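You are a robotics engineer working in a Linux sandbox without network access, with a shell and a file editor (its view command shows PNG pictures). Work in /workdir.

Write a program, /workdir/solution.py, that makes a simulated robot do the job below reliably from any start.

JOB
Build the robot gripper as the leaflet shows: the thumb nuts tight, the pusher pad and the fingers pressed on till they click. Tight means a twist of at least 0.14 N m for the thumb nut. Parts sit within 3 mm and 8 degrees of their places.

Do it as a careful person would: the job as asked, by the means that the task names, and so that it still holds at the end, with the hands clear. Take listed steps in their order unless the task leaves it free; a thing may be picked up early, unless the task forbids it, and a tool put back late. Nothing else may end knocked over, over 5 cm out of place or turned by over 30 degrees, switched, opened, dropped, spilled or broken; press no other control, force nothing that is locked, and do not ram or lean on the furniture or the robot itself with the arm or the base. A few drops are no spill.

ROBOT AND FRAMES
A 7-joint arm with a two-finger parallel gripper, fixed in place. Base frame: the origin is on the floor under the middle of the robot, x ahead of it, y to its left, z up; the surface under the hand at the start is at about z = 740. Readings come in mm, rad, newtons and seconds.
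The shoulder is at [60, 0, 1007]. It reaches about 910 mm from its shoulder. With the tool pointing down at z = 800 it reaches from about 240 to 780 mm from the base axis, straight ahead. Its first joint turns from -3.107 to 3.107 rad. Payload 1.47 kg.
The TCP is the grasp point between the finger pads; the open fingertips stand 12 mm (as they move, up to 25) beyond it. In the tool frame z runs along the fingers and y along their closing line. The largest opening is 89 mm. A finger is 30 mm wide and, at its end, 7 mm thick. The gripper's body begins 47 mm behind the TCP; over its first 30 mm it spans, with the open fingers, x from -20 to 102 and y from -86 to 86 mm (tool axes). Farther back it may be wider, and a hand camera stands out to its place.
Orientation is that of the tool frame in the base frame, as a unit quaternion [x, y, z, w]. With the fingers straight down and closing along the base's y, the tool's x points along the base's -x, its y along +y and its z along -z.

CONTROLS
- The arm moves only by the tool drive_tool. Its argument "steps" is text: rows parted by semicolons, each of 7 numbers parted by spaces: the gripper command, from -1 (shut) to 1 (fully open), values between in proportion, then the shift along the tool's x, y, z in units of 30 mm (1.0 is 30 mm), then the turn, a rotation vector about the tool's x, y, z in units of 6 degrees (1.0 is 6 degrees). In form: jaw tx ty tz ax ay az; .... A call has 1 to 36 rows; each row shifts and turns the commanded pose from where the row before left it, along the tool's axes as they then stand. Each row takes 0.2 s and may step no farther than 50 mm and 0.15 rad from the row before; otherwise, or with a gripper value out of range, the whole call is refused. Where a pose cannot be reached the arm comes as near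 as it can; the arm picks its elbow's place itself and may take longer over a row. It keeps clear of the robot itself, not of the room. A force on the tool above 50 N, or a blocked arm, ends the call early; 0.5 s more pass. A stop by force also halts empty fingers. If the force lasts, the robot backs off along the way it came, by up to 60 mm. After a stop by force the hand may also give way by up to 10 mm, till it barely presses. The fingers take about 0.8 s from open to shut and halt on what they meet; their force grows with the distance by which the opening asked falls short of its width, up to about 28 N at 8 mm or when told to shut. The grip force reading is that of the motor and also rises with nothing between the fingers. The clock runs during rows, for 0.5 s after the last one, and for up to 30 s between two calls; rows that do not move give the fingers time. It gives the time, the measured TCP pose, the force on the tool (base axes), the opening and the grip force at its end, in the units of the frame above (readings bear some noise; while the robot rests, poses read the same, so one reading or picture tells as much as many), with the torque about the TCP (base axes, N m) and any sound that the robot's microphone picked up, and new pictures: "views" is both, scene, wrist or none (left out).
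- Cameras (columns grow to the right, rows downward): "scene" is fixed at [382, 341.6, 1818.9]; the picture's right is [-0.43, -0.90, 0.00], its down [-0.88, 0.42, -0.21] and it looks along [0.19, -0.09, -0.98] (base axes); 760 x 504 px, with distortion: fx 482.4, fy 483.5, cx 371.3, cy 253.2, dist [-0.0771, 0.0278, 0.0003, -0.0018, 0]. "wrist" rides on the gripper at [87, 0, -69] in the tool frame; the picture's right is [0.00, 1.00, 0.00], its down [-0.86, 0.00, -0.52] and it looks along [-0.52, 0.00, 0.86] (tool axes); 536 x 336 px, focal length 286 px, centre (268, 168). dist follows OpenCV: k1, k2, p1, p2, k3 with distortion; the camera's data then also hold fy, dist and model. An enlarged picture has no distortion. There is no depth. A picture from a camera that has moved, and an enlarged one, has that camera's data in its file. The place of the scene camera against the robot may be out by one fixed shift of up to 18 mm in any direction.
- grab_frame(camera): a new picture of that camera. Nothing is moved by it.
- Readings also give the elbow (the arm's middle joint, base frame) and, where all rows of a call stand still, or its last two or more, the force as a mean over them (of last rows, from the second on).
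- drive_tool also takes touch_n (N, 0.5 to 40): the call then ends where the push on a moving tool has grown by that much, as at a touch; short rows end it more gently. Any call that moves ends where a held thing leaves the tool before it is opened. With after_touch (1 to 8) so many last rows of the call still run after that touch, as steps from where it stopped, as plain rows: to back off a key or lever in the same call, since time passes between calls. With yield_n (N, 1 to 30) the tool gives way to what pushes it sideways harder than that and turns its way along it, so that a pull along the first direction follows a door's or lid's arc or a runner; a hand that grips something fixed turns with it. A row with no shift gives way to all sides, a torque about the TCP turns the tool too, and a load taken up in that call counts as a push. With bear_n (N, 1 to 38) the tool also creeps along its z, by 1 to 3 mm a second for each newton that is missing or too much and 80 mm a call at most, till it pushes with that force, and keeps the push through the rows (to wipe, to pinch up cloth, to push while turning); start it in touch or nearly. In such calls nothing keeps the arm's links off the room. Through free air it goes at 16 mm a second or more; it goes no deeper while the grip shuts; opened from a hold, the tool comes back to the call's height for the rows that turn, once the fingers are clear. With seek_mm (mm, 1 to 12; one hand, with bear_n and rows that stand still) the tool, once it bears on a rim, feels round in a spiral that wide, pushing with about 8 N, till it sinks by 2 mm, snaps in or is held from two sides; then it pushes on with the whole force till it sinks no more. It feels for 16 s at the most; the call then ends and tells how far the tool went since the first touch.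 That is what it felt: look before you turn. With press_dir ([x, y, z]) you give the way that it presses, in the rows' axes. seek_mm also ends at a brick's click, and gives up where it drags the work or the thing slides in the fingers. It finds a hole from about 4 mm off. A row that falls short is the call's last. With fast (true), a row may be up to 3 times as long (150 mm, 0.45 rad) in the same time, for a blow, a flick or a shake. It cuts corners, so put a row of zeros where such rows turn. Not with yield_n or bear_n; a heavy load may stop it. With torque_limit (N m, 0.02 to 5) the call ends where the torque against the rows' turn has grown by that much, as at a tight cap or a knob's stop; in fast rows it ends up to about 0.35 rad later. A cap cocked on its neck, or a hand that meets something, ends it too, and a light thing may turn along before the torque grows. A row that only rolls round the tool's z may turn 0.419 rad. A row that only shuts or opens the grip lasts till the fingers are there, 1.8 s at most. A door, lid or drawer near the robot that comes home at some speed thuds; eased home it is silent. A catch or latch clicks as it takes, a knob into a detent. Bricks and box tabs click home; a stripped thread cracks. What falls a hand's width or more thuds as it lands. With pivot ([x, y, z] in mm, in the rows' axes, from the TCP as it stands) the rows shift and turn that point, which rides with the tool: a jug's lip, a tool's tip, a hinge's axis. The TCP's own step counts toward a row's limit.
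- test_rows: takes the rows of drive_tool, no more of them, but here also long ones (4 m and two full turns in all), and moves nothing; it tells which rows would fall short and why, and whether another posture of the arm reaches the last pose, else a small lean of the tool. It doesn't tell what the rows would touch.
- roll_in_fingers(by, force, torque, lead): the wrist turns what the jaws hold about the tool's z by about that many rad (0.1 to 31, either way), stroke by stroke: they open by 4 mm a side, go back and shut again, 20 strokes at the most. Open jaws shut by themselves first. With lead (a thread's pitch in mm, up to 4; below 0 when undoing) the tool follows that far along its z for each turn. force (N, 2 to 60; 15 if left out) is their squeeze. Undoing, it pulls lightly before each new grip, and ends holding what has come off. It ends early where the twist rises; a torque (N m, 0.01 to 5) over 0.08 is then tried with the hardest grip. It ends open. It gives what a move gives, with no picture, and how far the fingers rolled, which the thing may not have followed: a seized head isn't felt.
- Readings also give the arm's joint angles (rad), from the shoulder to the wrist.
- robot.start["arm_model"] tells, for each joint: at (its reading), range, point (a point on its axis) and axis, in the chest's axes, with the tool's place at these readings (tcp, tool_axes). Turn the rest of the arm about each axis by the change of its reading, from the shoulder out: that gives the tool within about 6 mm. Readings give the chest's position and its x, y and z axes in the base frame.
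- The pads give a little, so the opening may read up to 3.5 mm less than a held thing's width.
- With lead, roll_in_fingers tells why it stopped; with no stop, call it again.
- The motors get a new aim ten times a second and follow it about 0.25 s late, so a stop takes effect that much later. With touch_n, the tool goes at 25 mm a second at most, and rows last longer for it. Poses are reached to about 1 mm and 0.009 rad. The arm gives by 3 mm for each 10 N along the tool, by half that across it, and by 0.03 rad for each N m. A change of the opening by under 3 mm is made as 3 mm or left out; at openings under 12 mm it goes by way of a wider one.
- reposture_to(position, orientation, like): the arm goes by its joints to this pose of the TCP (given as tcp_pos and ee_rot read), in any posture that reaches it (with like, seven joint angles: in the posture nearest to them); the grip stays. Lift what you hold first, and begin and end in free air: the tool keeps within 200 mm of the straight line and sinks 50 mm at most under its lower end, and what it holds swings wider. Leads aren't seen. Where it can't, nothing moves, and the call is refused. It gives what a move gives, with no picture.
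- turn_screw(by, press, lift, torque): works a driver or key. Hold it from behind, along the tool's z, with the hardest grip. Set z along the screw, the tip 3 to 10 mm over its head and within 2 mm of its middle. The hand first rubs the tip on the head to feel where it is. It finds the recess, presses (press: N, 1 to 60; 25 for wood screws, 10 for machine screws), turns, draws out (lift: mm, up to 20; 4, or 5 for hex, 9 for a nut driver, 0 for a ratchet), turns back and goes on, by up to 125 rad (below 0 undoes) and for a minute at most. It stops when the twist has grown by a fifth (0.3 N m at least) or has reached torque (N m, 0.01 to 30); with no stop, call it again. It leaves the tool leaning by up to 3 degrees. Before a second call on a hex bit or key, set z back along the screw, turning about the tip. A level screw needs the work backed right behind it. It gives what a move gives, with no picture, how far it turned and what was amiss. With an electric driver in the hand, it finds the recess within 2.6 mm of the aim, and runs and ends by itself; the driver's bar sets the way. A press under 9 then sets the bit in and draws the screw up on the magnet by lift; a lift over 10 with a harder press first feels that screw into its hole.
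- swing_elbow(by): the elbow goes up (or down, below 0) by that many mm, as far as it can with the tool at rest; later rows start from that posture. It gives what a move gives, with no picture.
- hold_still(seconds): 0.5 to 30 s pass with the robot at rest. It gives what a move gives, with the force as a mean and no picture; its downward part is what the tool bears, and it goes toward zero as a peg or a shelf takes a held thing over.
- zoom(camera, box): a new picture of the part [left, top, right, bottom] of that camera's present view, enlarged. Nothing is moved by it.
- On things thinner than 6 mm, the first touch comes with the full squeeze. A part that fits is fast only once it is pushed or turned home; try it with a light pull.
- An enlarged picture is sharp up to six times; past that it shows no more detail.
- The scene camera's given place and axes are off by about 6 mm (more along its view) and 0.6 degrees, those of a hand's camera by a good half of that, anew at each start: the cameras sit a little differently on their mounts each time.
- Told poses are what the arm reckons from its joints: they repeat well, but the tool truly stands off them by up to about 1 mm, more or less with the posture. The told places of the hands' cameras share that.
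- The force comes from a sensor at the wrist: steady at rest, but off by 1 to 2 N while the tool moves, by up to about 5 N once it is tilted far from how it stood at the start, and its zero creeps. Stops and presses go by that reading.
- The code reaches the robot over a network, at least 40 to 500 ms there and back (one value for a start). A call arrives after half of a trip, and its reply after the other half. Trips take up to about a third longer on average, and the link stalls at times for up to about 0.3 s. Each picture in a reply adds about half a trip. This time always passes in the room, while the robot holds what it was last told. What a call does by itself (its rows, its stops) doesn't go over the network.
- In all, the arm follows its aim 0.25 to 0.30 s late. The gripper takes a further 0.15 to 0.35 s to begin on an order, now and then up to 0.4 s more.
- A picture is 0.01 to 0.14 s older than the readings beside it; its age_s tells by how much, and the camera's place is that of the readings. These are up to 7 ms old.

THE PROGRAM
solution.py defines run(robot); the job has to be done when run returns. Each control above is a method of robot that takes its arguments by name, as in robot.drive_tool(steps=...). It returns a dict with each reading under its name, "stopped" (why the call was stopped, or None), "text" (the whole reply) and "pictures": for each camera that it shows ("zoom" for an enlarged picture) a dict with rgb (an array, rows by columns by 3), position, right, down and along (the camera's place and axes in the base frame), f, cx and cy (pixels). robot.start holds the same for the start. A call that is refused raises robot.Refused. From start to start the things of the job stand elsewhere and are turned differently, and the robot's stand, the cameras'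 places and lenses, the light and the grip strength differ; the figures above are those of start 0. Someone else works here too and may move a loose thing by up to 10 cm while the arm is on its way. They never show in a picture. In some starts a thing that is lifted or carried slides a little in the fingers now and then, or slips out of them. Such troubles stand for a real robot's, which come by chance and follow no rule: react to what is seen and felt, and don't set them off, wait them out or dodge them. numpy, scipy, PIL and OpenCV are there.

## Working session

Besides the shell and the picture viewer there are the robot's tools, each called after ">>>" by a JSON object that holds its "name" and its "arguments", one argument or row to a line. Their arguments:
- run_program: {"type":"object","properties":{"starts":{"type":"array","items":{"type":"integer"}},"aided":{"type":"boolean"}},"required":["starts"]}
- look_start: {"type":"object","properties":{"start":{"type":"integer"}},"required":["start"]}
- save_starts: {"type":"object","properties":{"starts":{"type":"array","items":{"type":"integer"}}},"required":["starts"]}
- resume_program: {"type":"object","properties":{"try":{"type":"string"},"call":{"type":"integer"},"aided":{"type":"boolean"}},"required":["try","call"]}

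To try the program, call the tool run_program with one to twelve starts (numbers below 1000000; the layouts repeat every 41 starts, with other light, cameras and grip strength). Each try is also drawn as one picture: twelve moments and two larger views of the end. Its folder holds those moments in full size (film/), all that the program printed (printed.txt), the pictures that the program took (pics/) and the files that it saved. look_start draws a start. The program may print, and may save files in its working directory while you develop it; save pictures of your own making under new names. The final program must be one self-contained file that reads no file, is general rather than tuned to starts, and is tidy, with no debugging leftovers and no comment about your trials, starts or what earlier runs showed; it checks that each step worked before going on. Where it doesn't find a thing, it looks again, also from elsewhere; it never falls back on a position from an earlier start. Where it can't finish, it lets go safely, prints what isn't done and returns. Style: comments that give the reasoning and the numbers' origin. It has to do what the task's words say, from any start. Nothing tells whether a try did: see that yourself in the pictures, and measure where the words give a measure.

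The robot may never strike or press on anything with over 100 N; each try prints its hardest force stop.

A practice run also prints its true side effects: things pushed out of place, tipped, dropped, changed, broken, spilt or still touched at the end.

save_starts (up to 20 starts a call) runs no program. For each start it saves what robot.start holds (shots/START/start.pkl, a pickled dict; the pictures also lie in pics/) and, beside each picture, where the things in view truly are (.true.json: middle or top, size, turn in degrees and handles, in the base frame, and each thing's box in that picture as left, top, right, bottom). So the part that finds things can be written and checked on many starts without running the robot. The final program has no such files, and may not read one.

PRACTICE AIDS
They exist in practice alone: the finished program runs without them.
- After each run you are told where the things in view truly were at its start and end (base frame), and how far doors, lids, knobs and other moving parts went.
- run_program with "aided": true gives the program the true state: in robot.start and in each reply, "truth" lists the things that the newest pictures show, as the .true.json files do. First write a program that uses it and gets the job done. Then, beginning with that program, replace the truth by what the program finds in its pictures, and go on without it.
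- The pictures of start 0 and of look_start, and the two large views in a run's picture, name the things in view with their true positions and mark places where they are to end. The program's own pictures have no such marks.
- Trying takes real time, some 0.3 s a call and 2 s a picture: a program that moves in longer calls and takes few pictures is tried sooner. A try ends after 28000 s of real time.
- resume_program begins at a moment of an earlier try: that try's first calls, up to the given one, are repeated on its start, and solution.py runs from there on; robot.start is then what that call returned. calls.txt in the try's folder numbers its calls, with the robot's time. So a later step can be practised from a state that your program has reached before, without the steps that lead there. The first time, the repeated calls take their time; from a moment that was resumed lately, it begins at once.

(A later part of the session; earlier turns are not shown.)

>>> {"name": "run_program", "arguments": {
  "starts": [83,85,87,89,92,96,99,101,103,106,108,110]
}}

```text
start 83: the program ran to its end; ended at 1318 s after 525 calls; force stops 0; side effects: none; picture: runs/052_start83/film.png
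truly, at the start (base frame, mm): gripper body middle [566.0, 82.0, 780.0], turned 138.0 degrees; red spring middle [634.0, 349.0, 777.0], turned -87.0 degrees; piston middle [554.0, 344.0, 796.0], turned -87.0 degrees; base jaw middle [440.0, 518.0, 779.0], turned -87.0 degrees; grip sleeve middle [493.0, -143.0, 770.0], turned -87.0 degrees; base jaw middle [444.0, 433.0, 779.0], turned -87.0 degrees; grip sleeve middle [498.0, -228.0, 770.0], turned -87.0 degrees; base jaw middle [449.0, 348.0, 779.0], turned -87.0 degrees; grip sleeve middle [503.0, -313.0, 770.0], turned -87.0 degrees; gripper cover middle [577.0, 486.0, 770.0], turned -87.0 degrees; gripper finger middle [413.0, -147.0, 778.0], turned -87.0 degrees; thumb nut middle [573.0, -138.0, 767.0], turned -87.0 degrees; gripper finger middle [418.0, -232.0, 778.0], turned -87.0 degrees; thumb nut middle [578.0, -223.0, 767.0], turned -87.0 degrees; gripper finger middle [423.0, -317.0, 778.0], turned -87.0 degrees; thumb nut middle [582.0, -308.0, 767.0], turned -87.0 degrees
truly, at the end (base frame, mm): gripper body middle [566.0, 82.0, 780.0], turned 138.0 degrees; red spring middle [621.0, 298.0, 759.0], turned -96.0 degrees; piston middle [566.0, 82.0, 800.0], turned -76.0 degrees; base jaw middle [440.0, 518.0, 779.0], turned -87.0 degrees; grip sleeve middle [493.0, -143.0, 770.0], turned -87.0 degrees; base jaw middle [512.0, 271.0, 759.0], turned -55.0 degrees; grip sleeve middle [498.0, -228.0, 770.0], turned -87.0 degrees; grip sleeve middle [503.0, -313.0, 770.0], turned -87.0 degrees; gripper cover middle [577.0, 486.0, 770.0], turned -87.0 degrees; gripper finger middle [413.0, -147.0, 778.0], turned -87.0 degrees; thumb nut middle [573.0, -138.0, 767.0], turned -87.0 degrees; gripper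 finger middle [418.0, -232.0, 778.0], turned -87.0 degrees; thumb nut middle [578.0, -223.0, 767.0], turned -87.0 degrees; gripper finger middle [423.0, -317.0, 778.0], turned -87.0 degrees; thumb nut middle [582.0, -308.0, 767.0], turned -87.0 degrees; pusher pad middle [505.0, 391.0, 768.0], turned -87.0 degrees
#37 Setback: the spring slipped out of the fingers.
#144 DEADEND no spring was found within reach
#150 Setback: the piston slipped out of the fingers.
#257 Setback: the jaw slipped out of the fingers.
#296 Setback: the arm fell short of its goal.
#334 Setback: the jaw slipped out of the fingers.
#372 Setback: the robot refused a move (it found no way there; nothing moved).
#411 Setback: the jaw slipped out of the fingers.
#447 Setback: the robot refused a move (it found no way there; nothing moved).
#483 Setback: the robot refused a move (it found no way there; nothing moved).
#524 Setback: the arm fell short of its goal.
#524 DEADEND the jaw couldn't be fitted

start 85: the program ran to its end; ended at 1989 s after 1156 calls; force stops 0; side effects: none; picture: runs/052_start85/film.png
truly, at the start (base frame, mm): gripper body middle [487.0, 59.0, 780.0], turned -135.0 degrees; red spring middle [647.0, 324.0, 777.0], turned -72.0 degrees; piston middle [570.0, 300.0, 796.0], turned -72.0 degrees; base jaw middle [416.0, 440.0, 779.0], turned -72.0 degrees; grip sleeve middle [542.0, -173.0, 770.0], turned -99.0 degrees; base jaw middle [441.0, 359.0, 779.0], turned -72.0 degrees; grip sleeve middle [529.0, -257.0, 770.0], turned -99.0 degrees; base jaw middle [467.0, 278.0, 779.0], turned -72.0 degrees; grip sleeve middle [517.0, -341.0, 770.0], turned -99.0 degrees; gripper cover middle [557.0, 442.0, 770.0], turned -72.0 degrees; gripper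 finger middle [463.0, -161.0, 778.0], turned -99.0 degrees; thumb nut middle [621.0, -184.0, 767.0], turned -99.0 degrees; gripper finger middle [450.0, -245.0, 778.0], turned -99.0 degrees; thumb nut middle [608.0, -269.0, 767.0], turned -99.0 degrees; gripper finger middle [438.0, -329.0, 778.0], turned -99.0 degrees; thumb nut middle [596.0, -353.0, 767.0], turned -99.0 degrees
truly, at the end (base frame, mm): gripper body middle [487.0, 59.0, 780.0], turned -135.0 degrees; red spring middle [494.0, 52.0, 801.0], turned 29.0 degrees; piston middle [533.0, 207.0, 776.0], turned -100.0 degrees; base jaw middle [416.0, 440.0, 779.0], turned -72.0 degrees; grip sleeve middle [542.0, -173.0, 770.0], turned -99.0 degrees; base jaw middle [441.0, 359.0, 779.0], turned -72.0 degrees; grip sleeve middle [529.0, -257.0, 770.0], turned -99.0 degrees; base jaw middle [467.0, 278.0, 779.0], turned -72.0 degrees; grip sleeve middle [517.0, -341.0, 770.0], turned -99.0 degrees; gripper cover middle [557.0, 442.0, 770.0], turned -72.0 degrees; gripper finger middle [463.0, -161.0, 778.0], turned -99.0 degrees; thumb nut middle [621.0, -184.0, 767.0], turned -99.0 degrees; gripper finger middle [450.0, -245.0, 778.0], turned -99.0 degrees; thumb nut middle [608.0, -269.0, 767.0], turned -99.0 degrees; gripper finger middle [438.0, -329.0, 778.0], turned -99.0 degrees; thumb nut middle [596.0, -353.0, 767.0], turned -99.0 degrees
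#37 Setback: the spring slipped out of the fingers.
#81 Setback: a fallen spring had to be stood up.
#165 Setback: the piston slipped out of the fingers.
#302 Setback: the piston doesn't go in.
#444 Setback: the piston doesn't go in.
#582 Setback: the piston doesn't go in.
#726 Setback: the piston doesn't go in.
#870 Setback: the piston doesn't go in.
#1008 Setback: the piston doesn't go in.
#1150 Setback: the piston doesn't go in.
#1155 DEADEND the piston couldn't be fitted

start 87: the program ran to its end; ended at 1508 s after 834 calls; force stops 0; side effects: none; picture: runs/052_start87/film.png
truly, at the start (base frame, mm): gripper body middle [570.0, -70.0, 780.0], turned 88.0 degrees; red spring middle [723.0, 164.0, 777.0], turned -80.0 degrees; piston middle [645.0, 150.0, 796.0], turned -80.0 degrees; base jaw middle [510.0, 309.0, 779.0], turned -80.0 degrees; grip sleeve middle [584.0, -264.0, 770.0], turned -99.0 degrees; base jaw middle [525.0, 225.0, 779.0], turned -80.0 degrees; grip sleeve middle [571.0, -348.0, 770.0], turned -99.0 degrees; base jaw middle [540.0, 141.0, 779.0], turned -80.0 degrees; grip sleeve middle [558.0, -432.0, 770.0], turned -99.0 degrees; gripper cover middle [650.0, 293.0, 770.0], turned -80.0 degrees; gripper finger middle [505.0, -252.0, 778.0], turned -99.0 degrees; thumb nut middle [663.0, -277.0, 767.0], turned -99.0 degrees; gripper finger middle [492.0, -336.0, 778.0], turned -99.0 degrees; thumb nut middle [650.0, -361.0, 767.0], turned -99.0 degrees; gripper finger middle [479.0, -420.0, 778.0], turned -99.0 degrees; thumb nut middle [637.0, -445.0, 767.0], turned -99.0 degrees
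truly, at the end (base frame, mm): gripper body middle [570.0, -70.0, 780.0], turned 88.0 degrees; red spring middle [723.0, 164.0, 777.0], turned -80.0 degrees; piston middle [645.0, 150.0, 796.0], turned -80.0 degrees; base jaw middle [510.0, 309.0, 779.0], turned -80.0 degrees; grip sleeve middle [615.0, -245.0, 770.0], turned -144.0 degrees; base jaw middle [525.0, 225.0, 779.0], turned -80.0 degrees; grip sleeve middle [571.0, -348.0, 770.0], turned -99.0 degrees; base jaw middle [540.0, 141.0, 779.0], turned -80.0 degrees; grip sleeve middle [558.0, -432.0, 770.0], turned -99.0 degrees; gripper cover middle [650.0, 293.0, 770.0], turned -80.0 degrees; gripper finger middle [558.0, -151.0, 775.0], turned 91.0 degrees; thumb nut middle [648.0, -216.0, 749.0], turned -44.0 degrees; gripper finger middle [493.0, -336.0, 778.0], turned -98.0 degrees; thumb nut middle [704.0, -167.0, 747.0], turned -123.0 degrees; gripper finger middle [479.0, -420.0, 778.0], turned -99.0 degrees; thumb nut middle [621.0, -429.0, 767.0], turned -113.0 degrees
#37 Setback: the thumb nut slipped out of the fingers.
#82 GOT thumb nut
#119 Setback: the finger slipped out of the fingers.
#153 GOT finger
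#190 Setback: the sleeve slipped out of the fingers.
#233 Setback: a fallen sleeve had to be stood up.
#271 GOT sleeve
#324 Setback: the thumb nut slipped out of the fingers.
#374 GOT thumb nut
#417 Setback: the finger slipped out of the fingers.
#455 GOT finger
#498 Setback: the sleeve slipped out of the fingers.
#542 GOT sleeve
#603 Setback: the thumb nut slipped out of the fingers.
#648 Setback: the fingers didn't get the fallen thumb nut.
#679 Setback: the fingers didn't get the fallen thumb nut.
#730 Setback: the robot refused a move (it found no way there; nothing moved).
#764 Setback: the fingers didn't get the fallen thumb nut.
#828 GOT thumb nut

start 89: the program ran to its end; ended at 828 s after 392 calls; force stops 0; side effects: none; picture: runs/052_start89/film.png
truly, at the start (base frame, mm): gripper body middle [511.0, -30.0, 780.0], turned -5.0 degrees; red spring middle [670.0, 187.0, 777.0], turned -100.0 degrees; piston middle [591.0, 201.0, 796.0], turned -100.0 degrees; base jaw middle [519.0, 396.0, 779.0], turned -100.0 degrees; grip sleeve middle [573.0, -247.0, 770.0], turned -102.0 degrees; base jaw middle [504.0, 312.0, 779.0], turned -100.0 degrees; grip sleeve middle [555.0, -330.0, 770.0], turned -102.0 degrees; base jaw middle [490.0, 229.0, 779.0], turned -100.0 degrees; grip sleeve middle [538.0, -413.0, 770.0], turned -102.0 degrees; gripper cover middle [645.0, 333.0, 770.0], turned -100.0 degrees; gripper finger middle [495.0, -230.0, 778.0], turned -102.0 degrees; thumb nut middle [651.0, -264.0, 767.0], turned -102.0 degrees; gripper finger middle [477.0, -313.0, 778.0], turned -102.0 degrees; thumb nut middle [634.0, -347.0, 767.0], turned -102.0 degrees; gripper finger middle [459.0, -397.0, 778.0], turned -102.0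 degrees; thumb nut middle [616.0, -430.0, 767.0], turned -102.0 degrees
truly, at the end (base frame, mm): gripper body middle [510.0, -29.0, 780.0], turned -5.0 degrees; piston middle [580.0, 82.0, 757.0], turned 143.0 degrees; base jaw middle [519.0, 396.0, 779.0], turned -100.0 degrees; grip sleeve middle [573.0, -247.0, 770.0], turned -102.0 degrees; base jaw middle [504.0, 312.0, 779.0], turned -100.0 degrees; grip sleeve middle [555.0, -330.0, 770.0], turned -102.0 degrees; base jaw middle [490.0, 229.0, 779.0], turned -100.0 degrees; grip sleeve middle [538.0, -413.0, 770.0], turned -102.0 degrees; gripper cover middle [645.0, 333.0, 770.0], turned -100.0 degrees; gripper finger middle [495.0, -230.0, 778.0], turned -102.0 degrees; thumb nut middle [651.0, -264.0, 767.0], turned -102.0 degrees; gripper finger middle [477.0, -313.0, 778.0], turned -102.0 degrees; thumb nut middle [634.0, -347.0, 767.0], turned -102.0 degrees; gripper finger middle [459.0, -397.0, 778.0], turned -102.0 degrees; thumb nut middle [616.0, -430.0, 767.0], turned -102.0 degrees; pusher pad middle [554.0, 258.0, 768.0], turned -100.0 degrees
#37 Setback: the spring slipped out of the fingers.
#88 Setback: the piston slipped out of the fingers.
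#124 Setback: the fingers didn't get the fallen piston.
#174 Setback: a fallen piston had to be stood up.
#213 Setback: the fingers didn't get the fallen piston.
#263 Setback: a fallen piston had to be stood up.
#302 Setback: the fingers didn't get the fallen piston.
#352 Setback: a fallen piston had to be stood up.
#391 Setback: the fingers didn't get the fallen piston.
#391 DEADEND the piston couldn't be fitted

start 92: the program ran to its end; ended at 1843 s after 762 calls; force stops 0; side effects: none; picture: runs/052_start92/film.png
truly, at the start (base frame, mm): gripper body middle [551.0, 18.0, 780.0], turned 40.0 degrees; red spring middle [683.0, 228.0, 777.0], turned -93.0 degrees; piston middle [603.0, 232.0, 796.0], turned -93.0 degrees; base jaw middle [506.0, 417.0, 779.0], turned -93.0 degrees; grip sleeve middle [606.0, -244.0, 770.0], turned -122.0 degrees; base jaw middle [502.0, 332.0, 779.0], turned -93.0 degrees; grip sleeve middle [561.0, -317.0, 770.0], turned -122.0 degrees; base jaw middle [498.0, 247.0, 779.0], turned -93.0 degrees; grip sleeve middle [516.0, -389.0, 770.0], turned -122.0 degrees; gripper cover middle [639.0, 370.0, 770.0], turned -93.0 degrees; gripper finger middle [537.0, -202.0, 778.0], turned -122.0 degrees; thumb nut middle [674.0, -286.0, 767.0], turned -122.0 degrees; gripper finger middle [493.0, -274.0, 778.0], turned -122.0 degrees; thumb nut middle [629.0, -359.0, 767.0], turned -122.0 degrees; gripper finger middle [448.0, -347.0, 778.0], turned -122.0 degrees; thumb nut middle [584.0, -431.0, 767.0], turned -122.0 degrees
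truly, at the end (base frame, mm): gripper body middle [551.0, 18.0, 780.0], turned 40.0 degrees; piston middle [603.0, 232.0, 796.0], turned -93.0 degrees; base jaw middle [506.0, 417.0, 779.0], turned -93.0 degrees; grip sleeve middle [599.0, -226.0, 770.0], turned -137.0 degrees; base jaw middle [502.0, 332.0, 779.0], turned -93.0 degrees; grip sleeve middle [561.0, -317.0, 770.0], turned -122.0 degrees; base jaw middle [498.0, 247.0, 779.0], turned -93.0 degrees; grip sleeve middle [516.0, -389.0, 770.0], turned -122.0 degrees; gripper finger middle [541.0, -98.0, 758.0], turned -135.0 degrees; thumb nut middle [675.0, -288.0, 767.0], turned -137.0 degrees; gripper finger middle [493.0, -274.0, 778.0], turned -122.0 degrees; thumb nut middle [629.0, -359.0, 767.0], turned -122.0 degrees; gripper finger middle [448.0, -347.0, 778.0], turned -122.0 degrees; thumb nut middle [584.0, -431.0, 767.0], turned -122.0 degrees; pusher pad middle [558.0, 284.0, 768.0], turned -93.0 degrees; gripper fittings board middle [561.0, -317.0, 750.0], turned -122.0 degrees
#37 Setback: the thumb nut slipped out of the fingers.
#69 GOT thumb nut
#104 Setback: the finger slipped out of the fingers.
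#138 Setback: the fingers didn't get the finger.
#170 Setback: the fingers didn't get the finger.
#202 Setback: the fingers didn't get the finger.
#234 Setback: the fingers didn't get the finger.
#266 Setback: the fingers didn't get the finger.
#300 Setback: the fingers didn't get the finger.
#332 Setback: the fingers didn't get the finger.
#332 DEADEND the finger couldn't be fitted
#364 Setback: the sleeve slipped out of the fingers.
#398 GOT sleeve
#442 Setback: the thumb nut slipped out of the fingers.
#478 GOT thumb nut
#519 Setback: the fingers didn't get the finger.
#553 Setback: the fingers didn't get the finger.
#587 Setback: the fingers didn't get the finger.
#623 Setback: the fingers didn't get the finger.
#657 Setback: the fingers didn't get the finger.
#693 Setback: the fingers didn't get the finger.
#727 Setback: the fingers didn't get the finger.
#761 Setback: the fingers didn't get the finger.
#761 DEADEND the finger couldn't be fitted

start 96: the program ran to its end; ended at 719 s after 364 calls; force stops 0; side effects: none; picture: runs/052_start96/film.png
truly, at the start (base frame, mm): gripper body middle [639.0, -13.0, 780.0], turned -179.0 degrees; red spring middle [677.0, 197.0, 777.0], turned -90.0 degrees; piston middle [597.0, 197.0, 796.0], turned -90.0 degrees; base jaw middle [491.0, 377.0, 779.0], turned -90.0 degrees; grip sleeve middle [574.0, -253.0, 770.0], turned -117.0 degrees; base jaw middle [492.0, 292.0, 779.0], turned -90.0 degrees; grip sleeve middle [536.0, -329.0, 770.0], turned -117.0 degrees; base jaw middle [492.0, 207.0, 779.0], turned -90.0 degrees; grip sleeve middle [498.0, -405.0, 770.0], turned -117.0 degrees; gripper cover middle [626.0, 337.0, 770.0], turned -90.0 degrees; gripper finger middle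 [502.0, -217.0, 778.0], turned -117.0 degrees; thumb nut middle [645.0, -289.0, 767.0], turned -117.0 degrees; gripper finger middle [464.0, -293.0, 778.0], turned -117.0 degrees; thumb nut middle [607.0, -365.0, 767.0], turned -117.0 degrees; gripper finger middle [426.0, -369.0, 778.0], turned -117.0 degrees; thumb nut middle [569.0, -441.0, 767.0], turned -117.0 degrees
truly, at the end (base frame, mm): gripper body middle [639.0, -13.0, 780.0], turned -179.0 degrees; red spring middle [675.0, 112.0, 750.0], turned 141.0 degrees; piston middle [639.0, -13.0, 800.0], turned -76.0 degrees; base jaw middle [640.0, -48.0, 807.0], turned -88.0 degrees; grip sleeve middle [574.0, -253.0, 770.0], turned -117.0 degrees; base jaw middle [608.0, 4.0, 807.0], turned 151.0 degrees; grip sleeve middle [536.0, -329.0, 770.0], turned -117.0 degrees; base jaw middle [670.0, 6.0, 807.0], turned 32.0 degrees; grip sleeve middle [498.0, -405.0, 770.0], turned -117.0 degrees; gripper cover middle [639.0, -13.0, 814.0], turned -179.0 degrees; gripper finger middle [502.0, -217.0, 778.0], turned -117.0 degrees; thumb nut middle [645.0, -289.0, 767.0], turned -117.0 degrees; gripper finger middle [464.0, -293.0, 778.0], turned -117.0 degrees; thumb nut middle [607.0, -365.0, 767.0], turned -117.0 degrees; gripper finger middle [426.0, -369.0, 778.0], turned -117.0 degrees; thumb nut middle [569.0, -441.0, 767.0], turned -117.0 degrees
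#39 Setback: the spring slipped out of the fingers.
#171 DEADEND no spring was found within reach
#177 Setback: the piston slipped out of the fingers.
#246 Setback: the jaw slipped out of the fingers.
#320 Setback: the cover slipped out of the fingers.

start 99: the program ran to its end; ended at 1770 s after 921 calls; force stops 0; side effects: none; picture: runs/052_start99/film.png
truly, at the start (base frame, mm): gripper body middle [500.0, 62.0, 780.0], turned -170.0 degrees; red spring middle [653.0, 310.0, 777.0], turned -76.0 degrees; piston middle [576.0, 290.0, 796.0], turned -76.0 degrees; base jaw middle [429.0, 439.0, 779.0], turned -76.0 degrees; grip sleeve middle [518.0, -170.0, 770.0], turned -116.0 degrees; base jaw middle [450.0, 356.0, 779.0], turned -76.0 degrees; grip sleeve middle [481.0, -247.0, 770.0], turned -116.0 degrees; base jaw middle [471.0, 274.0, 779.0], turned -76.0 degrees; grip sleeve middle [444.0, -323.0, 770.0], turned -116.0 degrees; gripper cover middle [570.0, 433.0, 770.0], turned -76.0 degrees; gripper finger middle [446.0, -135.0, 778.0], turned -116.0 degrees; thumb nut middle [590.0, -206.0, 767.0], turned -116.0 degrees; gripper finger middle [409.0, -212.0, 778.0], turned -116.0 degrees; thumb nut middle [553.0, -282.0, 767.0], turned -116.0 degrees; gripper finger middle [372.0, -288.0, 778.0], turned -116.0 degrees; thumb nut middle [516.0, -358.0, 767.0], turned -116.0 degrees
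truly, at the end (base frame, mm): gripper body middle [499.0, 62.0, 780.0], turned -170.0 degrees; red spring middle [653.0, 310.0, 777.0], turned -76.0 degrees; piston middle [576.0, 290.0, 796.0], turned -76.0 degrees; base jaw middle [429.0, 439.0, 779.0], turned -76.0 degrees; grip sleeve middle [524.0, -162.0, 770.0], turned -126.0 degrees; base jaw middle [450.0, 356.0, 779.0], turned -76.0 degrees; grip sleeve middle [481.0, -247.0, 770.0], turned -116.0 degrees; grip sleeve middle [444.0, -323.0, 770.0], turned -116.0 degrees; gripper cover middle [570.0, 433.0, 770.0], turned -76.0 degrees; gripper finger middle [492.0, -28.0, 748.0], turned -161.0 degrees; thumb nut middle [616.0, 124.0, 749.0], turned 56.0 degrees; gripper finger middle [409.0, -212.0, 778.0], turned -116.0 degrees; thumb nut middle [553.0, -282.0, 767.0], turned -116.0 degrees; gripper finger middle [372.0, -288.0, 778.0], turned -116.0 degrees; thumb nut middle [516.0, -358.0, 767.0], turned -116.0 degrees; gripper parts board middle [538.0, 378.0, 755.0], turned -76.0 degrees
#37 Setback: the thumb nut slipped out of the fingers.
#69 Setback: the fingers didn't get the thumb nut.
#109 Setback: a fallen thumb nut had to be stood up.
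#145 Setback: the fingers didn't get the fallen thumb nut.
#176 Setback: the fingers didn't get the fallen thumb nut.
#207 Setback: the fingers didn't get the fallen thumb nut.
#238 Setback: the fingers didn't get the fallen thumb nut.
#269 Setback: the fingers didn't get the fallen thumb nut.
#269 DEADEND the thumb nut couldn't be fitted
#327 Setback: the finger slipped out of the fingers.
#378 Setback: the fingers didn't get the fallen finger.
#409 Setback: the fingers didn't get the fallen finger.
#440 Setback: the fingers didn't get the fallen finger.
#471 Setback: the fingers didn't get the fallen finger.
#502 Setback: the fingers didn't get the fallen finger.
#533 Setback: the fingers didn't get the fallen finger.
#564 Setback: the fingers didn't get the fallen finger.
#564 DEADEND the finger couldn't be fitted
#610 Setback: the sleeve slipped out of the fingers.
#658 GOT sleeve
#694 Setback: the fingers didn't get the fallen thumb nut.
#725 Setback: the fingers didn't get the fallen thumb nut.
#760 Setback: a fallen thumb nut had to be stood up.
#796 Setback: the fingers didn't get the fallen thumb nut.
#827 Setback: the fingers didn't get the fallen thumb nut.
#858 Setback: the fingers didn't get the fallen thumb nut.
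#889 Setback: the fingers didn't get the fallen thumb nut.
#920 Setback: the fingers didn't get the fallen thumb nut.
#920 DEADEND the thumb nut couldn't be fitted

start 101: the program ran to its end; ended at 496 s after 269 calls; force stops 0; side effects: none; picture: runs/052_start101/film.png
truly, at the start (base frame, mm): gripper body middle [509.0, 92.0, 780.0], turned -2.0 degrees; red spring middle [685.0, 325.0, 777.0], turned -84.0 degrees; piston middle [605.0, 316.0, 796.0], turned -84.0 degrees; base jaw middle [482.0, 484.0, 779.0], turned -84.0 degrees; grip sleeve middle [508.0, -98.0, 770.0], turned -95.0 degrees; base jaw middle [491.0, 400.0, 779.0], turned -84.0 degrees; grip sleeve middle [501.0, -183.0, 770.0], turned -95.0 degrees; base jaw middle [500.0, 315.0, 779.0], turned -84.0 degrees; grip sleeve middle [494.0, -267.0, 770.0], turned -95.0 degrees; gripper cover middle [620.0, 459.0, 770.0], turned -84.0 degrees; gripper finger middle [429.0, -91.0, 778.0], turned -95.0 degrees; thumb nut middle [588.0, -105.0, 767.0], turned -95.0 degrees; gripper finger middle [421.0, -176.0, 778.0], turned -95.0 degrees; thumb nut middle [581.0, -190.0, 767.0], turned -95.0 degrees; gripper finger middle [414.0, -260.0, 778.0], turned -95.0 degrees; thumb nut middle [573.0, -274.0, 767.0], turned -95.0 degrees
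truly, at the end (base frame, mm): gripper body middle [509.0, 92.0, 780.0], turned -2.0 degrees; piston middle [509.0, 93.0, 802.0], turned -147.0 degrees; base jaw middle [510.0, 128.0, 807.0], turned 88.0 degrees; grip sleeve middle [508.0, -98.0, 770.0], turned -95.0 degrees; base jaw middle [477.0, 75.0, 807.0], turned -151.0 degrees; grip sleeve middle [501.0, -183.0, 770.0], turned -95.0 degrees; base jaw middle [540.0, 73.0, 807.0], turned -31.0 degrees; grip sleeve middle [494.0, -267.0, 770.0], turned -95.0 degrees; gripper cover middle [509.0, 93.0, 814.0], turned -122.0 degrees; gripper finger middle [429.0, -91.0, 778.0], turned -95.0 degrees; thumb nut middle [588.0, -105.0, 767.0], turned -95.0 degrees; gripper finger middle [421.0, -176.0, 778.0], turned -95.0 degrees; thumb nut middle [581.0, -190.0, 767.0], turned -95.0 degrees; gripper finger middle [414.0, -260.0, 778.0], turned -95.0 degrees; thumb nut middle [573.0, -274.0, 767.0], turned -95.0 degrees; pusher pad middle [533.0, 321.0, 768.0], turned -57.0 degrees
#37 Setback: the spring slipped out of the fingers.
#90 Setback: the piston slipped out of the fingers.
#122 Setback: the robot refused a move (it found no way there; nothing moved).
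#225 Setback: the cover slipped out of the fingers.

start 103: the program ran to its end; ended at 1280 s after 658 calls; force stops 0; side effects: none; picture: runs/052_start103/film.png
truly, at the start (base frame, mm): gripper body middle [578.0, 152.0, 780.0], turned 138.0 degrees; red spring middle [690.0, 381.0, 777.0], turned -78.0 degrees; piston middle [612.0, 365.0, 796.0], turned -78.0 degrees; base jaw middle [472.0, 519.0, 779.0], turned -78.0 degrees; grip sleeve middle [569.0, -73.0, 770.0], turned -80.0 degrees; base jaw middle [490.0, 436.0, 779.0], turned -78.0 degrees; grip sleeve middle [584.0, -156.0, 770.0], turned -80.0 degrees; base jaw middle [507.0, 353.0, 779.0], turned -78.0 degrees; grip sleeve middle [600.0, -240.0, 770.0], turned -80.0 degrees; gripper cover middle [612.0, 508.0, 770.0], turned -78.0 degrees; gripper finger middle [490.0, -87.0, 778.0], turned -80.0 degrees; thumb nut middle [648.0, -58.0, 767.0], turned -80.0 degrees; gripper finger middle [506.0, -171.0, 778.0], turned -80.0 degrees; thumb nut middle [663.0, -142.0, 767.0], turned -80.0 degrees; gripper finger middle [521.0, -255.0, 778.0], turned -80.0 degrees; thumb nut middle [678.0, -226.0, 767.0], turned -80.0 degrees
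truly, at the end (base frame, mm): gripper body middle [578.0, 152.0, 780.0], turned 138.0 degrees; red spring middle [690.0, 381.0, 777.0], turned -78.0 degrees; piston middle [612.0, 365.0, 796.0], turned -78.0 degrees; base jaw middle [472.0, 519.0, 779.0], turned -78.0 degrees; grip sleeve middle [567.0, -71.0, 770.0], turned -101.0 degrees; base jaw middle [490.0, 436.0, 779.0], turned -78.0 degrees; grip sleeve middle [584.0, -156.0, 770.0], turned -80.0 degrees; base jaw middle [507.0, 353.0, 779.0], turned -78.0 degrees; grip sleeve middle [600.0, -240.0, 770.0], turned -80.0 degrees; gripper cover middle [612.0, 508.0, 770.0], turned -78.0 degrees; gripper finger middle [538.0, 65.0, 758.0], turned -107.0 degrees; thumb nut middle [691.0, 43.0, 747.0], turned 140.0 degrees; gripper finger middle [506.0, -171.0, 778.0], turned -80.0 degrees; thumb nut middle [671.0, 76.0, 747.0], turned 163.0 degrees; gripper finger middle [521.0, -255.0, 778.0], turned -80.0 degrees; thumb nut middle [677.0, -225.0, 767.0], turned -88.0 degrees
#37 Setback: the thumb nut slipped out of the fingers.
#71 GOT thumb nut
#108 Setback: the finger slipped out of the fingers.
#142 GOT finger
#179 Setback: the sleeve slipped out of the fingers.
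#213 GOT sleeve
#252 Setback: the thumb nut slipped out of the fingers.
#302 GOT thumb nut
#343 Setback: the finger slipped out of the fingers.
#379 GOT finger
#420 Setback: the sleeve slipped out of the fingers.
#456 GOT sleeve
#513 Setback: the thumb nut slipped out of the fingers.
#567 GOT thumb nut
#610 Setback: the finger slipped out of the fingers.
#652 GOT finger

start 106: the program ran to its end; ended at 1422 s after 740 calls; force stops 0; side effects: none; picture: runs/052_start106/film.png
truly, at the start (base frame, mm): gripper body middle [511.0, -61.0, 780.0], turned 141.0 degrees; red spring middle [686.0, 135.0, 777.0], turned -82.0 degrees; piston middle [606.0, 124.0, 796.0], turned -82.0 degrees; base jaw middle [477.0, 288.0, 779.0], turned -82.0 degrees; grip sleeve middle [567.0, -301.0, 770.0], turned -107.0 degrees; base jaw middle [489.0, 203.0, 779.0], turned -82.0 degrees; grip sleeve middle [543.0, -382.0, 770.0], turned -107.0 degrees; base jaw middle [501.0, 119.0, 779.0], turned -82.0 degrees; grip sleeve middle [518.0, -463.0, 770.0], turned -107.0 degrees; gripper cover middle [617.0, 266.0, 770.0], turned -82.0 degrees; gripper finger middle [491.0, -277.0, 778.0], turned -107.0 degrees; thumb nut middle [644.0, -324.0, 767.0], turned -107.0 degrees; gripper finger middle [466.0, -359.0, 778.0], turned -107.0 degrees; thumb nut middle [619.0, -405.0, 767.0], turned -107.0 degrees; gripper finger middle [442.0, -440.0, 778.0], turned -107.0 degrees; thumb nut middle [595.0, -487.0, 767.0], turned -107.0 degrees
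truly, at the end (base frame, mm): gripper body middle [511.0, -61.0, 780.0], turned 141.0 degrees; red spring middle [686.0, 135.0, 777.0], turned -82.0 degrees; piston middle [606.0, 124.0, 796.0], turned -82.0 degrees; base jaw middle [477.0, 288.0, 779.0], turned -82.0 degrees; grip sleeve middle [563.0, -302.0, 770.0], turned -104.0 degrees; base jaw middle [489.0, 203.0, 779.0], turned -82.0 degrees; grip sleeve middle [543.0, -382.0, 770.0], turned -107.0 degrees; base jaw middle [501.0, 119.0, 779.0], turned -82.0 degrees; grip sleeve middle [518.0, -463.0, 770.0], turned -107.0 degrees; gripper cover middle [617.0, 266.0, 770.0], turned -82.0 degrees; gripper finger middle [473.0, -199.0, 748.0], turned -162.0 degrees; thumb nut middle [598.0, -193.0, 747.0], turned -72.0 degrees; gripper finger middle [466.0, -359.0, 778.0], turned -107.0 degrees; thumb nut middle [556.0, -265.0, 767.0], turned -139.0 degrees; gripper finger middle [442.0, -440.0, 778.0], turned -107.0 degrees; pusher pad middle [553.0, 167.0, 768.0], turned -82.0 degrees
#37 Setback: the thumb nut slipped out of the fingers.
#73 GOT thumb nut
#112 Setback: the finger slipped out of the fingers.
#146 GOT finger
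#185 Setback: the sleeve slipped out of the fingers.
#219 GOT sleeve
#262 Setback: the thumb nut slipped out of the fingers.
#300 GOT thumb nut
#341 Setback: the finger slipped out of the fingers.
#376 Setback: the fingers didn't get the fallen finger.
#407 Setback: the fingers didn't get the fallen finger.
#438 Setback: the fingers didn't get the fallen finger.
#469 Setback: the fingers didn't get the fallen finger.
#500 Setback: the fingers didn't get the fallen finger.
#531 Setback: the fingers didn't get the fallen finger.
#562 Setback: the fingers didn't get the fallen finger.
#562 DEADEND the finger couldn't be fitted
#603 Setback: the sleeve slipped out of the fingers.
#642 GOT sleeve
#692 Setback: the thumb nut slipped out of the fingers.
#734 GOT thumb nut

start 108: the program ran to its end; ended at 1573 s after 815 calls; force stops 0; side effects: none; picture: runs/052_start108/film.png
truly, at the start (base frame, mm): gripper body middle [444.0, 45.0, 780.0], turned 132.0 degrees; red spring middle [572.0, 266.0, 777.0], turned -85.0 degrees; piston middle [492.0, 258.0, 796.0], turned -85.0 degrees; base jaw middle [371.0, 428.0, 779.0], turned -85.0 degrees; grip sleeve middle [397.0, -172.0, 770.0], turned -75.0 degrees; base jaw middle [379.0, 343.0, 779.0], turned -85.0 degrees; grip sleeve middle [419.0, -254.0, 770.0], turned -75.0 degrees; base jaw middle [387.0, 258.0, 779.0], turned -85.0 degrees; grip sleeve middle [441.0, -336.0, 770.0], turned -75.0 degrees; gripper cover middle [509.0, 400.0, 770.0], turned -85.0 degrees; gripper finger middle [320.0, -192.0, 778.0], turned -75.0 degrees; thumb nut middle [475.0, -152.0, 767.0], turned -75.0 degrees; gripper finger middle [342.0, -275.0, 778.0], turned -75.0 degrees; thumb nut middle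 [496.0, -234.0, 767.0], turned -75.0 degrees; gripper finger middle [363.0, -357.0, 778.0], turned -75.0 degrees; thumb nut middle [518.0, -316.0, 767.0], turned -75.0 degrees
truly, at the end (base frame, mm): gripper body middle [444.0, 45.0, 780.0], turned 132.0 degrees; red spring middle [572.0, 266.0, 777.0], turned -85.0 degrees; piston middle [492.0, 258.0, 796.0], turned -85.0 degrees; base jaw middle [371.0, 428.0, 779.0], turned -85.0 degrees; grip sleeve middle [434.0, -143.0, 768.0], turned 71.0 degrees; base jaw middle [379.0, 343.0, 779.0], turned -85.0 degrees; grip sleeve middle [419.0, -253.0, 770.0], turned -76.0 degrees; base jaw middle [387.0, 258.0, 779.0], turned -85.0 degrees; grip sleeve middle [441.0, -336.0, 770.0], turned -75.0 degrees; gripper cover middle [509.0, 400.0, 770.0], turned -85.0 degrees; gripper finger middle [432.0, -181.0, 778.0], turned 60.0 degrees; thumb nut middle [394.0, -234.0, 769.0], turned 22.0 degrees; gripper finger middle [342.0, -275.0, 778.0], turned -75.0 degrees; thumb nut middle [497.0, -234.0, 767.0], turned -75.0 degrees; gripper finger middle [363.0, -357.0, 778.0], turned -75.0 degrees; thumb nut middle [518.0, -316.0, 767.0], turned -75.0 degrees
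#37 Setback: the thumb nut slipped out of the fingers.
#71 GOT thumb nut
#108 Setback: the finger slipped out of the fingers.
#157 Setback: a fallen finger had to be stood up.
#195 GOT finger
#233 Setback: the fingers didn't get the fallen sleeve.
#264 Setback: the fingers didn't get the fallen sleeve.
#295 Setback: the fingers didn't get the fallen sleeve.
#326 Setback: the fingers didn't get the fallen sleeve.
#357 Setback: the fingers didn't get the fallen sleeve.
#388 Setback: the fingers didn't get the fallen sleeve.
#419 Setback: the fingers didn't get the fallen sleeve.
#450 Setback: the fingers didn't get the fallen sleeve.
#450 DEADEND the sleeve couldn't be fitted
#496 Setback: the thumb nut slipped out of the fingers.
#543 Setback: the fingers didn't get the fallen thumb nut.
#574 Setback: the fingers didn't get the fallen thumb nut.
#605 Setback: the fingers didn't get the fallen thumb nut.
#636 Setback: the fingers didn't get the fallen thumb nut.
#667 Setback: the fingers didn't get the fallen thumb nut.
#698 Setback: the fingers didn't get the fallen thumb nut.
#729 Setback: the fingers didn't get the fallen thumb nut.
#729 DEADEND the thumb nut couldn't be fitted
#771 Setback: the finger slipped out of the fingers.
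#809 GOT finger

start 110: the program ran to its end; ended at 288 s after 167 calls; force stops 0; side effects: none; picture: runs/052_start110/film.png
truly, at the start (base frame, mm): gripper body middle [523.0, 62.0, 780.0], turned -148.0 degrees; red spring middle [633.0, 300.0, 777.0], turned -83.0 degrees; piston middle [553.0, 290.0, 796.0], turned -83.0 degrees; base jaw middle [426.0, 455.0, 779.0], turned -83.0 degrees; grip sleeve middle [488.0, -144.0, 770.0], turned -97.0 degrees; base jaw middle [437.0, 371.0, 779.0], turned -83.0 degrees; grip sleeve middle [477.0, -229.0, 770.0], turned -97.0 degrees; base jaw middle [448.0, 287.0, 779.0], turned -83.0 degrees; grip sleeve middle [466.0, -313.0, 770.0], turned -97.0 degrees; gripper cover middle [565.0, 433.0, 770.0], turned -83.0 degrees; gripper finger middle [408.0, -134.0, 778.0], turned -97.0 degrees; thumb nut middle [567.0, -155.0, 767.0], turned -97.0 degrees; gripper finger middle [397.0, -219.0, 778.0], turned -97.0 degrees; thumb nut middle [556.0, -239.0, 767.0], turned -97.0 degrees; gripper finger middle [387.0, -303.0, 778.0], turned -97.0 degrees; thumb nut middle [545.0, -323.0, 767.0], turned -97.0 degrees
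truly, at the end (base frame, mm): gripper body middle [523.0, 62.0, 780.0], turned -148.0 degrees; red spring middle [524.0, 62.0, 781.0], turned -62.0 degrees; piston middle [546.0, 154.0, 774.0], turned -66.0 degrees; base jaw middle [426.0, 455.0, 779.0], turned -83.0 degrees; grip sleeve middle [488.0, -144.0, 770.0], turned -97.0 degrees; base jaw middle [437.0, 371.0, 779.0], turned -83.0 degrees; grip sleeve middle [477.0, -229.0, 770.0], turned -97.0 degrees; base jaw middle [448.0, 287.0, 779.0], turned -83.0 degrees; grip sleeve middle [466.0, -313.0, 770.0], turned -97.0 degrees; gripper cover middle [565.0, 433.0, 770.0], turned -83.0 degrees; gripper finger middle [408.0, -134.0, 778.0], turned -97.0 degrees; thumb nut middle [567.0, -155.0, 767.0], turned -97.0 degrees; gripper finger middle [397.0, -219.0, 778.0], turned -97.0 degrees; thumb nut middle [556.0, -239.0, 767.0], turned -97.0 degrees; gripper finger middle [387.0, -303.0, 778.0], turned -97.0 degrees; thumb nut middle [545.0, -323.0, 767.0], turned -97.0 degrees
#37 Setback: the spring slipped out of the fingers.
#88 Setback: the piston slipped out of the fingers.
#167 DEADEND no piston was found within reach
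```

```bash
cd /workdir && t(){ grep -B$3 -m1 "$2" runs/052_start$1/trace.txt | sed 's/ M=.* G=[0-9.]*//; s/px.mm.*//; s/  */ /g' | cut -c1-135; }; echo 83; t 83 "fell short" 5; t 83 "refused" 4; grep -B4 "jaw slipped" runs/052_start83/trace.txt | sed -n 7,11p | sed 's/ M=.* G=[0-9.]*//; s/px.mm.*//; s/  */ /g' | cut -c1-135; echo 85; t 85 "=== step 1" 22 | grep -v "^ v.*body"; echo 89;  t 89 "had to be stood" 9; echo 96; grep -m8 -E "stray|STAND|fallen" runs/052_start96/trace.txt | cut -c1-110; echo 83; grep -m6 -E "stray|STAND|fallen" runs/052_start83/trace.txt | cut -c1-110; echo 101; t 101 refused 3
```

```text
83
 v062 jaw sup=0.19 at=[624.51 311.51 741.39] yaw=-100.1 d=[-7.55 -0.62 0. 0. 0. 7.74] 
STAND jaw 1 [605.73 297.43 761.39] -4
 #294 drive 7 t=613 p=[ 596.8 223.4 1000.5] F=[ 0.4 -1.2 0. ] w=32.8 
 #295 repos t=615 p=[599.4 296.2 959.3] F=[ 0.6 -0.8 0.5] w=32.8 
 #296 drive 7 t=617 p=[606.3 296.1 940.1] F=[ 0.5 -1.1 0.1] w=32.8 
!!! Setback: the arm fell short of its goal.
 v077 fallen jaw sup=0.19 at=[620.81 295.85 741.39] yaw=-106.0 d=[6.99 0.88 0. 0. 0. 5.6 ] 
 v078 jaw sup=0.14 at=[625.06 310.79 741.39] yaw=-104.1 d=[-8.46 -0.69 0. 0. 0. 7.56] 
STAND jaw 1 [606.01 297.49 761.39] -4
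 #371 drive 7 t=850 p=[ 590.6 224. 1000.5] F=[ 0.4 -0.9 -0.4] w=33.1 
!!! Setback: the robot refused a move (it found no way there; nothing moved).
 plan wrist=-137 lean=0 clutter=0.00
 #332 drive 11 {'touch_n': 5} t=736 p=[443.1 427.9 804.5] F=[ 0.5 -0.9 -0.1] w=22.9 
 #333 drive 1 t=737 p=[443.1 427.9 804.6] F=[ 0.3 -0.6 0. ] w=14.0 
 #334 drive 4 t=739 p=[443.7 427.3 834.7] F=[ 0.2 -1.1 0. ] w=0.0 stopped in row 4: the held thing left the tool 
!!! Setback: the jaw slipped out of the fingers.
85
 #139 drive 3 t=258 p=[480.8 66.9 857.2] F=[-1.1 0. -0.6] w=20.4 
 #140 drive 4 t=259 p=[478.6 66.6 852.9] F=[-0.8 -0.1 -0.3] w=20.4 
 #141 drive 15 {'touch_n': 6} t=261 p=[478.5 66.5 844.7] F=[-0.9 0.1 0.8] w=20.4 stopped in row 6: TOUCH 
 #142 drive 3 t=262 p=[478.7 68.3 857.4] F=[-1.1 -0.1 -0.2] w=20.4 
 #143 drive 4 t=264 p=[479.8 66.2 852.3] F=[-1. -0.2 -0.7] w=20.4 
 #144 drive 14 {'touch_n': 6} t=266 p=[479.5 66.1 844.4] F=[-0.8 0. 0.6] w=20.4 stopped in row 7: TOUCH 
 #145 drive 3 t=267 p=[479.5 65.8 857.2] F=[-1.1 -0.1 -0.3] w=20.4 
 #146 drive 4 t=269 p=[479.5 68.4 852.6] F=[-0.9 -0.1 -0.2] w=20.4 
 #147 drive 15 {'touch_n': 6} t=271 p=[479.5 68.1 844.4] F=[-0.9 0.4 0.7] w=20.4 stopped in row 8: TOUCH 
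 #148 drive 3 t=272 p=[478.8 67.8 857.2] F=[-1. -0.4 -0.3] w=20.4 
 #149 drive 6 t=274 p=[479.6 67. 891.5] F=[-1. 0. -0.7] w=20.4 
 v018 spring sup=0.75 at=[482.77 62.8 841.39] yaw=-45.1 d=[-6.13 -0.41 -5.92 -0. 13.01 -0. ] 
 held moved [-7.91 0.41 3.17] [ -0. -13.01 0. ]
 #152 drive 4 t=277 p=[476.4 71.8 894.9] F=[-0.9 -0.2 -0.4] w=20.4 
 #153 drive 4 t=279 p=[477. 71.2 856.1] F=[-1. -0.5 -0.3] w=20.4 
 #154 drive 15 {'touch_n': 6} t=282 p=[477. 71.1 831.7] F=[ 0.7 -2. 3.5] w=19.2 
 #155 drive 3 t=284 p=[477.1 71.1 831.7] F=[-0.5 -0.5 0.4] w=19.2 
 #156 drive 1 t=285 p=[477.1 71.1 831.6] F=[-1. -0.2 0. ] w=29.6 
 #157 drive 5 t=287 p=[476.7 72. 856.5] F=[-1.3 -0.3 -0.3] w=29.6 
 #158 drive 3 t=288 p=[476.2 71.3 868.4] F=[-0.9 -0.1 -0.4] w=59.6 
 v020 spring sup=0.59 at=[487.5 56.68 765.14] yaw=-45.3 d=[ 1.89 -1.9 -0.15 0. 0. -0. ] 
=== step 1 piston at call 159 real 355
89
 #166 drive 36 {'touch_n': 4} t=319 p=[545.2 56.9 831.4] F=[-0.4 -0.7 -3.2] w=43.3 stopped in row 13: TOUCH 
 #167 drive 7 t=321 p=[ 544.3 56.8 1000.4] F=[-0.4 -0.8 -3.5] w=43.3 
 #168 repos t=325 p=[534.8 77.8 959.6] F=[-0.1 -0.5 -3.1] w=43.3 
 #169 drive 11 {'touch_n': 10} t=330 p=[535.2 77.8 865.5] F=[-0.4 -0.3 -3. ] w=43.3 
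 #170 drive 36 {'touch_n': 4} t=335 p=[534.7 77.2 803.2] F=[-0.1 -0.8 -3. ] w=43.3 stopped in row 23: TOUCH 
 #171 drive 8 t=338 p=[534.4 77.2 999.7] F=[-0.4 -0.8 -3.2] w=43.3 
 #172 repos t=340 p=[538.9 67.5 959.6] F=[ 0.2 -0.5 -2.8] w=43.3 
 #173 drive 11 {'touch_n': 10} t=345 p=[538.5 66.9 866.6] F=[-0.3 -0.5 -3.2] w=43.3 
 #174 drive 36 {'touch_n': 4} t=349 p=[537.6 66.6 819.1] F=[-0.5 -0.5 -2.6] w=43.3 stopped in row 18: TOUCH 
!!! Setback: a fallen piston had to be stood up.
96
stray spring [676. 198.] U=0.00 
stray spring [671. 101.] U=0.32 0@1 0.52 | 0@21 0.48
  v012 fallen spring sup=0.52 at=[681.37 112.92 740.76] yaw=142.6 d=[0. 0. 0. 0. 0. 0.] px/mm=3.3
STAND spring 0 [681.37 112.92 740.64] 143
  v013 fallen spring sup=0.23 at=[675.49 107.23 740.64] yaw=147.4 d=[1.21 8.08 0.   0.   0.   4.84] px/mm=5.0
STAND spring 0 [680.9  111.84 760.64] 142
  v015 fallen spring sup=0.20 at=[673.58 108.13 760.64] yaw=129.6 d=[  3.5    7.43   0.     0.     0.   -12.48
  v016 fallen spring sup=0.22 at=[675.52 107.03 740.64] yaw=147.5 d=[1.29 7.1  0.   0.   0.   5.36] px/mm=4.7
83
stray spring [633. 349.] U=0.00 
stray spring [619. 283.] U=0.45 0@21 0.69 | 0@1 0.68
  v009 fallen spring sup=0.69 at=[624.69 299.88 761.28] yaw=176.1 d=[ 0.  0.  0.  0. -0. -0.] px/mm=3.4
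STAND spring 0 [624.69 299.88 761.39] 176
  v010 fallen spring sup=0.35 at=[632.58 304.16 761.39] yaw=-177.9 d=[-7.59 -4.81  0.    0.    0.    5.97] px/
  v011 fallen spring sup=0.32 at=[626.16 303.53 741.39] yaw=-175.5 d=[-1.22 -3.74  0.    0.    0.    8.43] px/
101
stray piston [686. 276.] U=0.00 0@21 0.41 | 0@1 0.40 | 1@21 0.14
 v020 fallen piston sup=0.41 at=[683.24 303.43 760.82] yaw=96.3 d=[-0. 0. 0. 0. -0. 0.] 
STAND piston 0 [683.24 303.43 760.85] 96
!!! Setback: the robot refused a move (it found no way there; nothing moved).
```

```bash
cd /workdir && sed -n '/=== retry at call 81/,/#12[0-3] /p' runs/052_start85/trace.txt | grep -v 106[45] | sed 's/ M=.* G=[0-9.]*//; s/px.mm.*//; s/  */ /g' | cut -c1-125 | tail -17; python3 - <<'E'
import cv2,numpy as np
L=[(85,13),(85,14),(85,15),(85,18),(85,20),(83,10)]
ims=[cv2.resize(cv2.imread(f'runs/052_start{s}/v{n:03d}.jpg'),(402,252)) for s,n in L]
cv2.imwrite('/tmp/m.png',np.vstack([np.hstack(ims[i:i+3]) for i in range(0,6,3)]))
E
```

```text
 v012 body sup=0.96 at=[487.48 59.32 741.54] yaw=-45.3 d=[-0.12 0.23 0.14 0. 0. -0.01] 
 v013 spring sup=0.22 at=[487.57 63.62 763.97] yaw=-45.3 d=[-3. 3.09 -1.57 0. 0. -0. ] 
 #85 drive 6 t=167 p=[487.4 59. 999.8] F=[-0.1 -0.1 0. ] w=59.6 
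stray spring [618. 218.] U=0.58 
stray spring [647. 323.] U=0.00 
 #113 drive 10 t=213 p=[620.7 204.8 880.6] F=[-0.2 0.2 0. ] w=29.6 
 v014 spring sup=0.41 at=[625.35 208.44 761.39] yaw=-0.0 d=[4.9 3.09 0. 0. 0. 0. ] 
 v015 spring sup=0.61 at=[616.41 204.32 741.39] yaw=-0.0 d=[-4.04 -1.03 0. 0. 0. 0. ] 
 plan wrist=0 lean=0 clutter=0.00
 #115 drive 13 {'touch_n': 5} t=218 p=[616.5 203.9 790.3] F=[ 0. 0.4 -0.1] w=29.6 
 #116 drive 1 t=219 p=[616.6 203.9 790.5] F=[-0.2 0.2 0.3] w=20.4 
 #117 drive 4 t=221 p=[616.3 203.9 820.1] F=[-0.2 -0.2 -0.2] w=20.4 
 #118 drive 15 t=224 p=[487.9 59.5 896.2] F=[-0.3 0.3 -0.3] w=20.4 
 v016 spring sup=0.68 at=[482.92 64.05 851.15] yaw=-45.1 d=[-6.11 -0.09 4.03 0. 22.09 -0. ] 
 held moved [-6.1 0.09 -4.04] [ 0. -22.09 0. ]
 v017 body sup=0.91 at=[487.32 59.01 741.41] yaw=-45.3 d=[ 0.11 -0.33 0.02 0. 0. 0.01] 
 #121 drive 5 t=227 p=[479.9 67.1 891.2] F=[-0.7 -0.4 -0.5] w=20.4 
```

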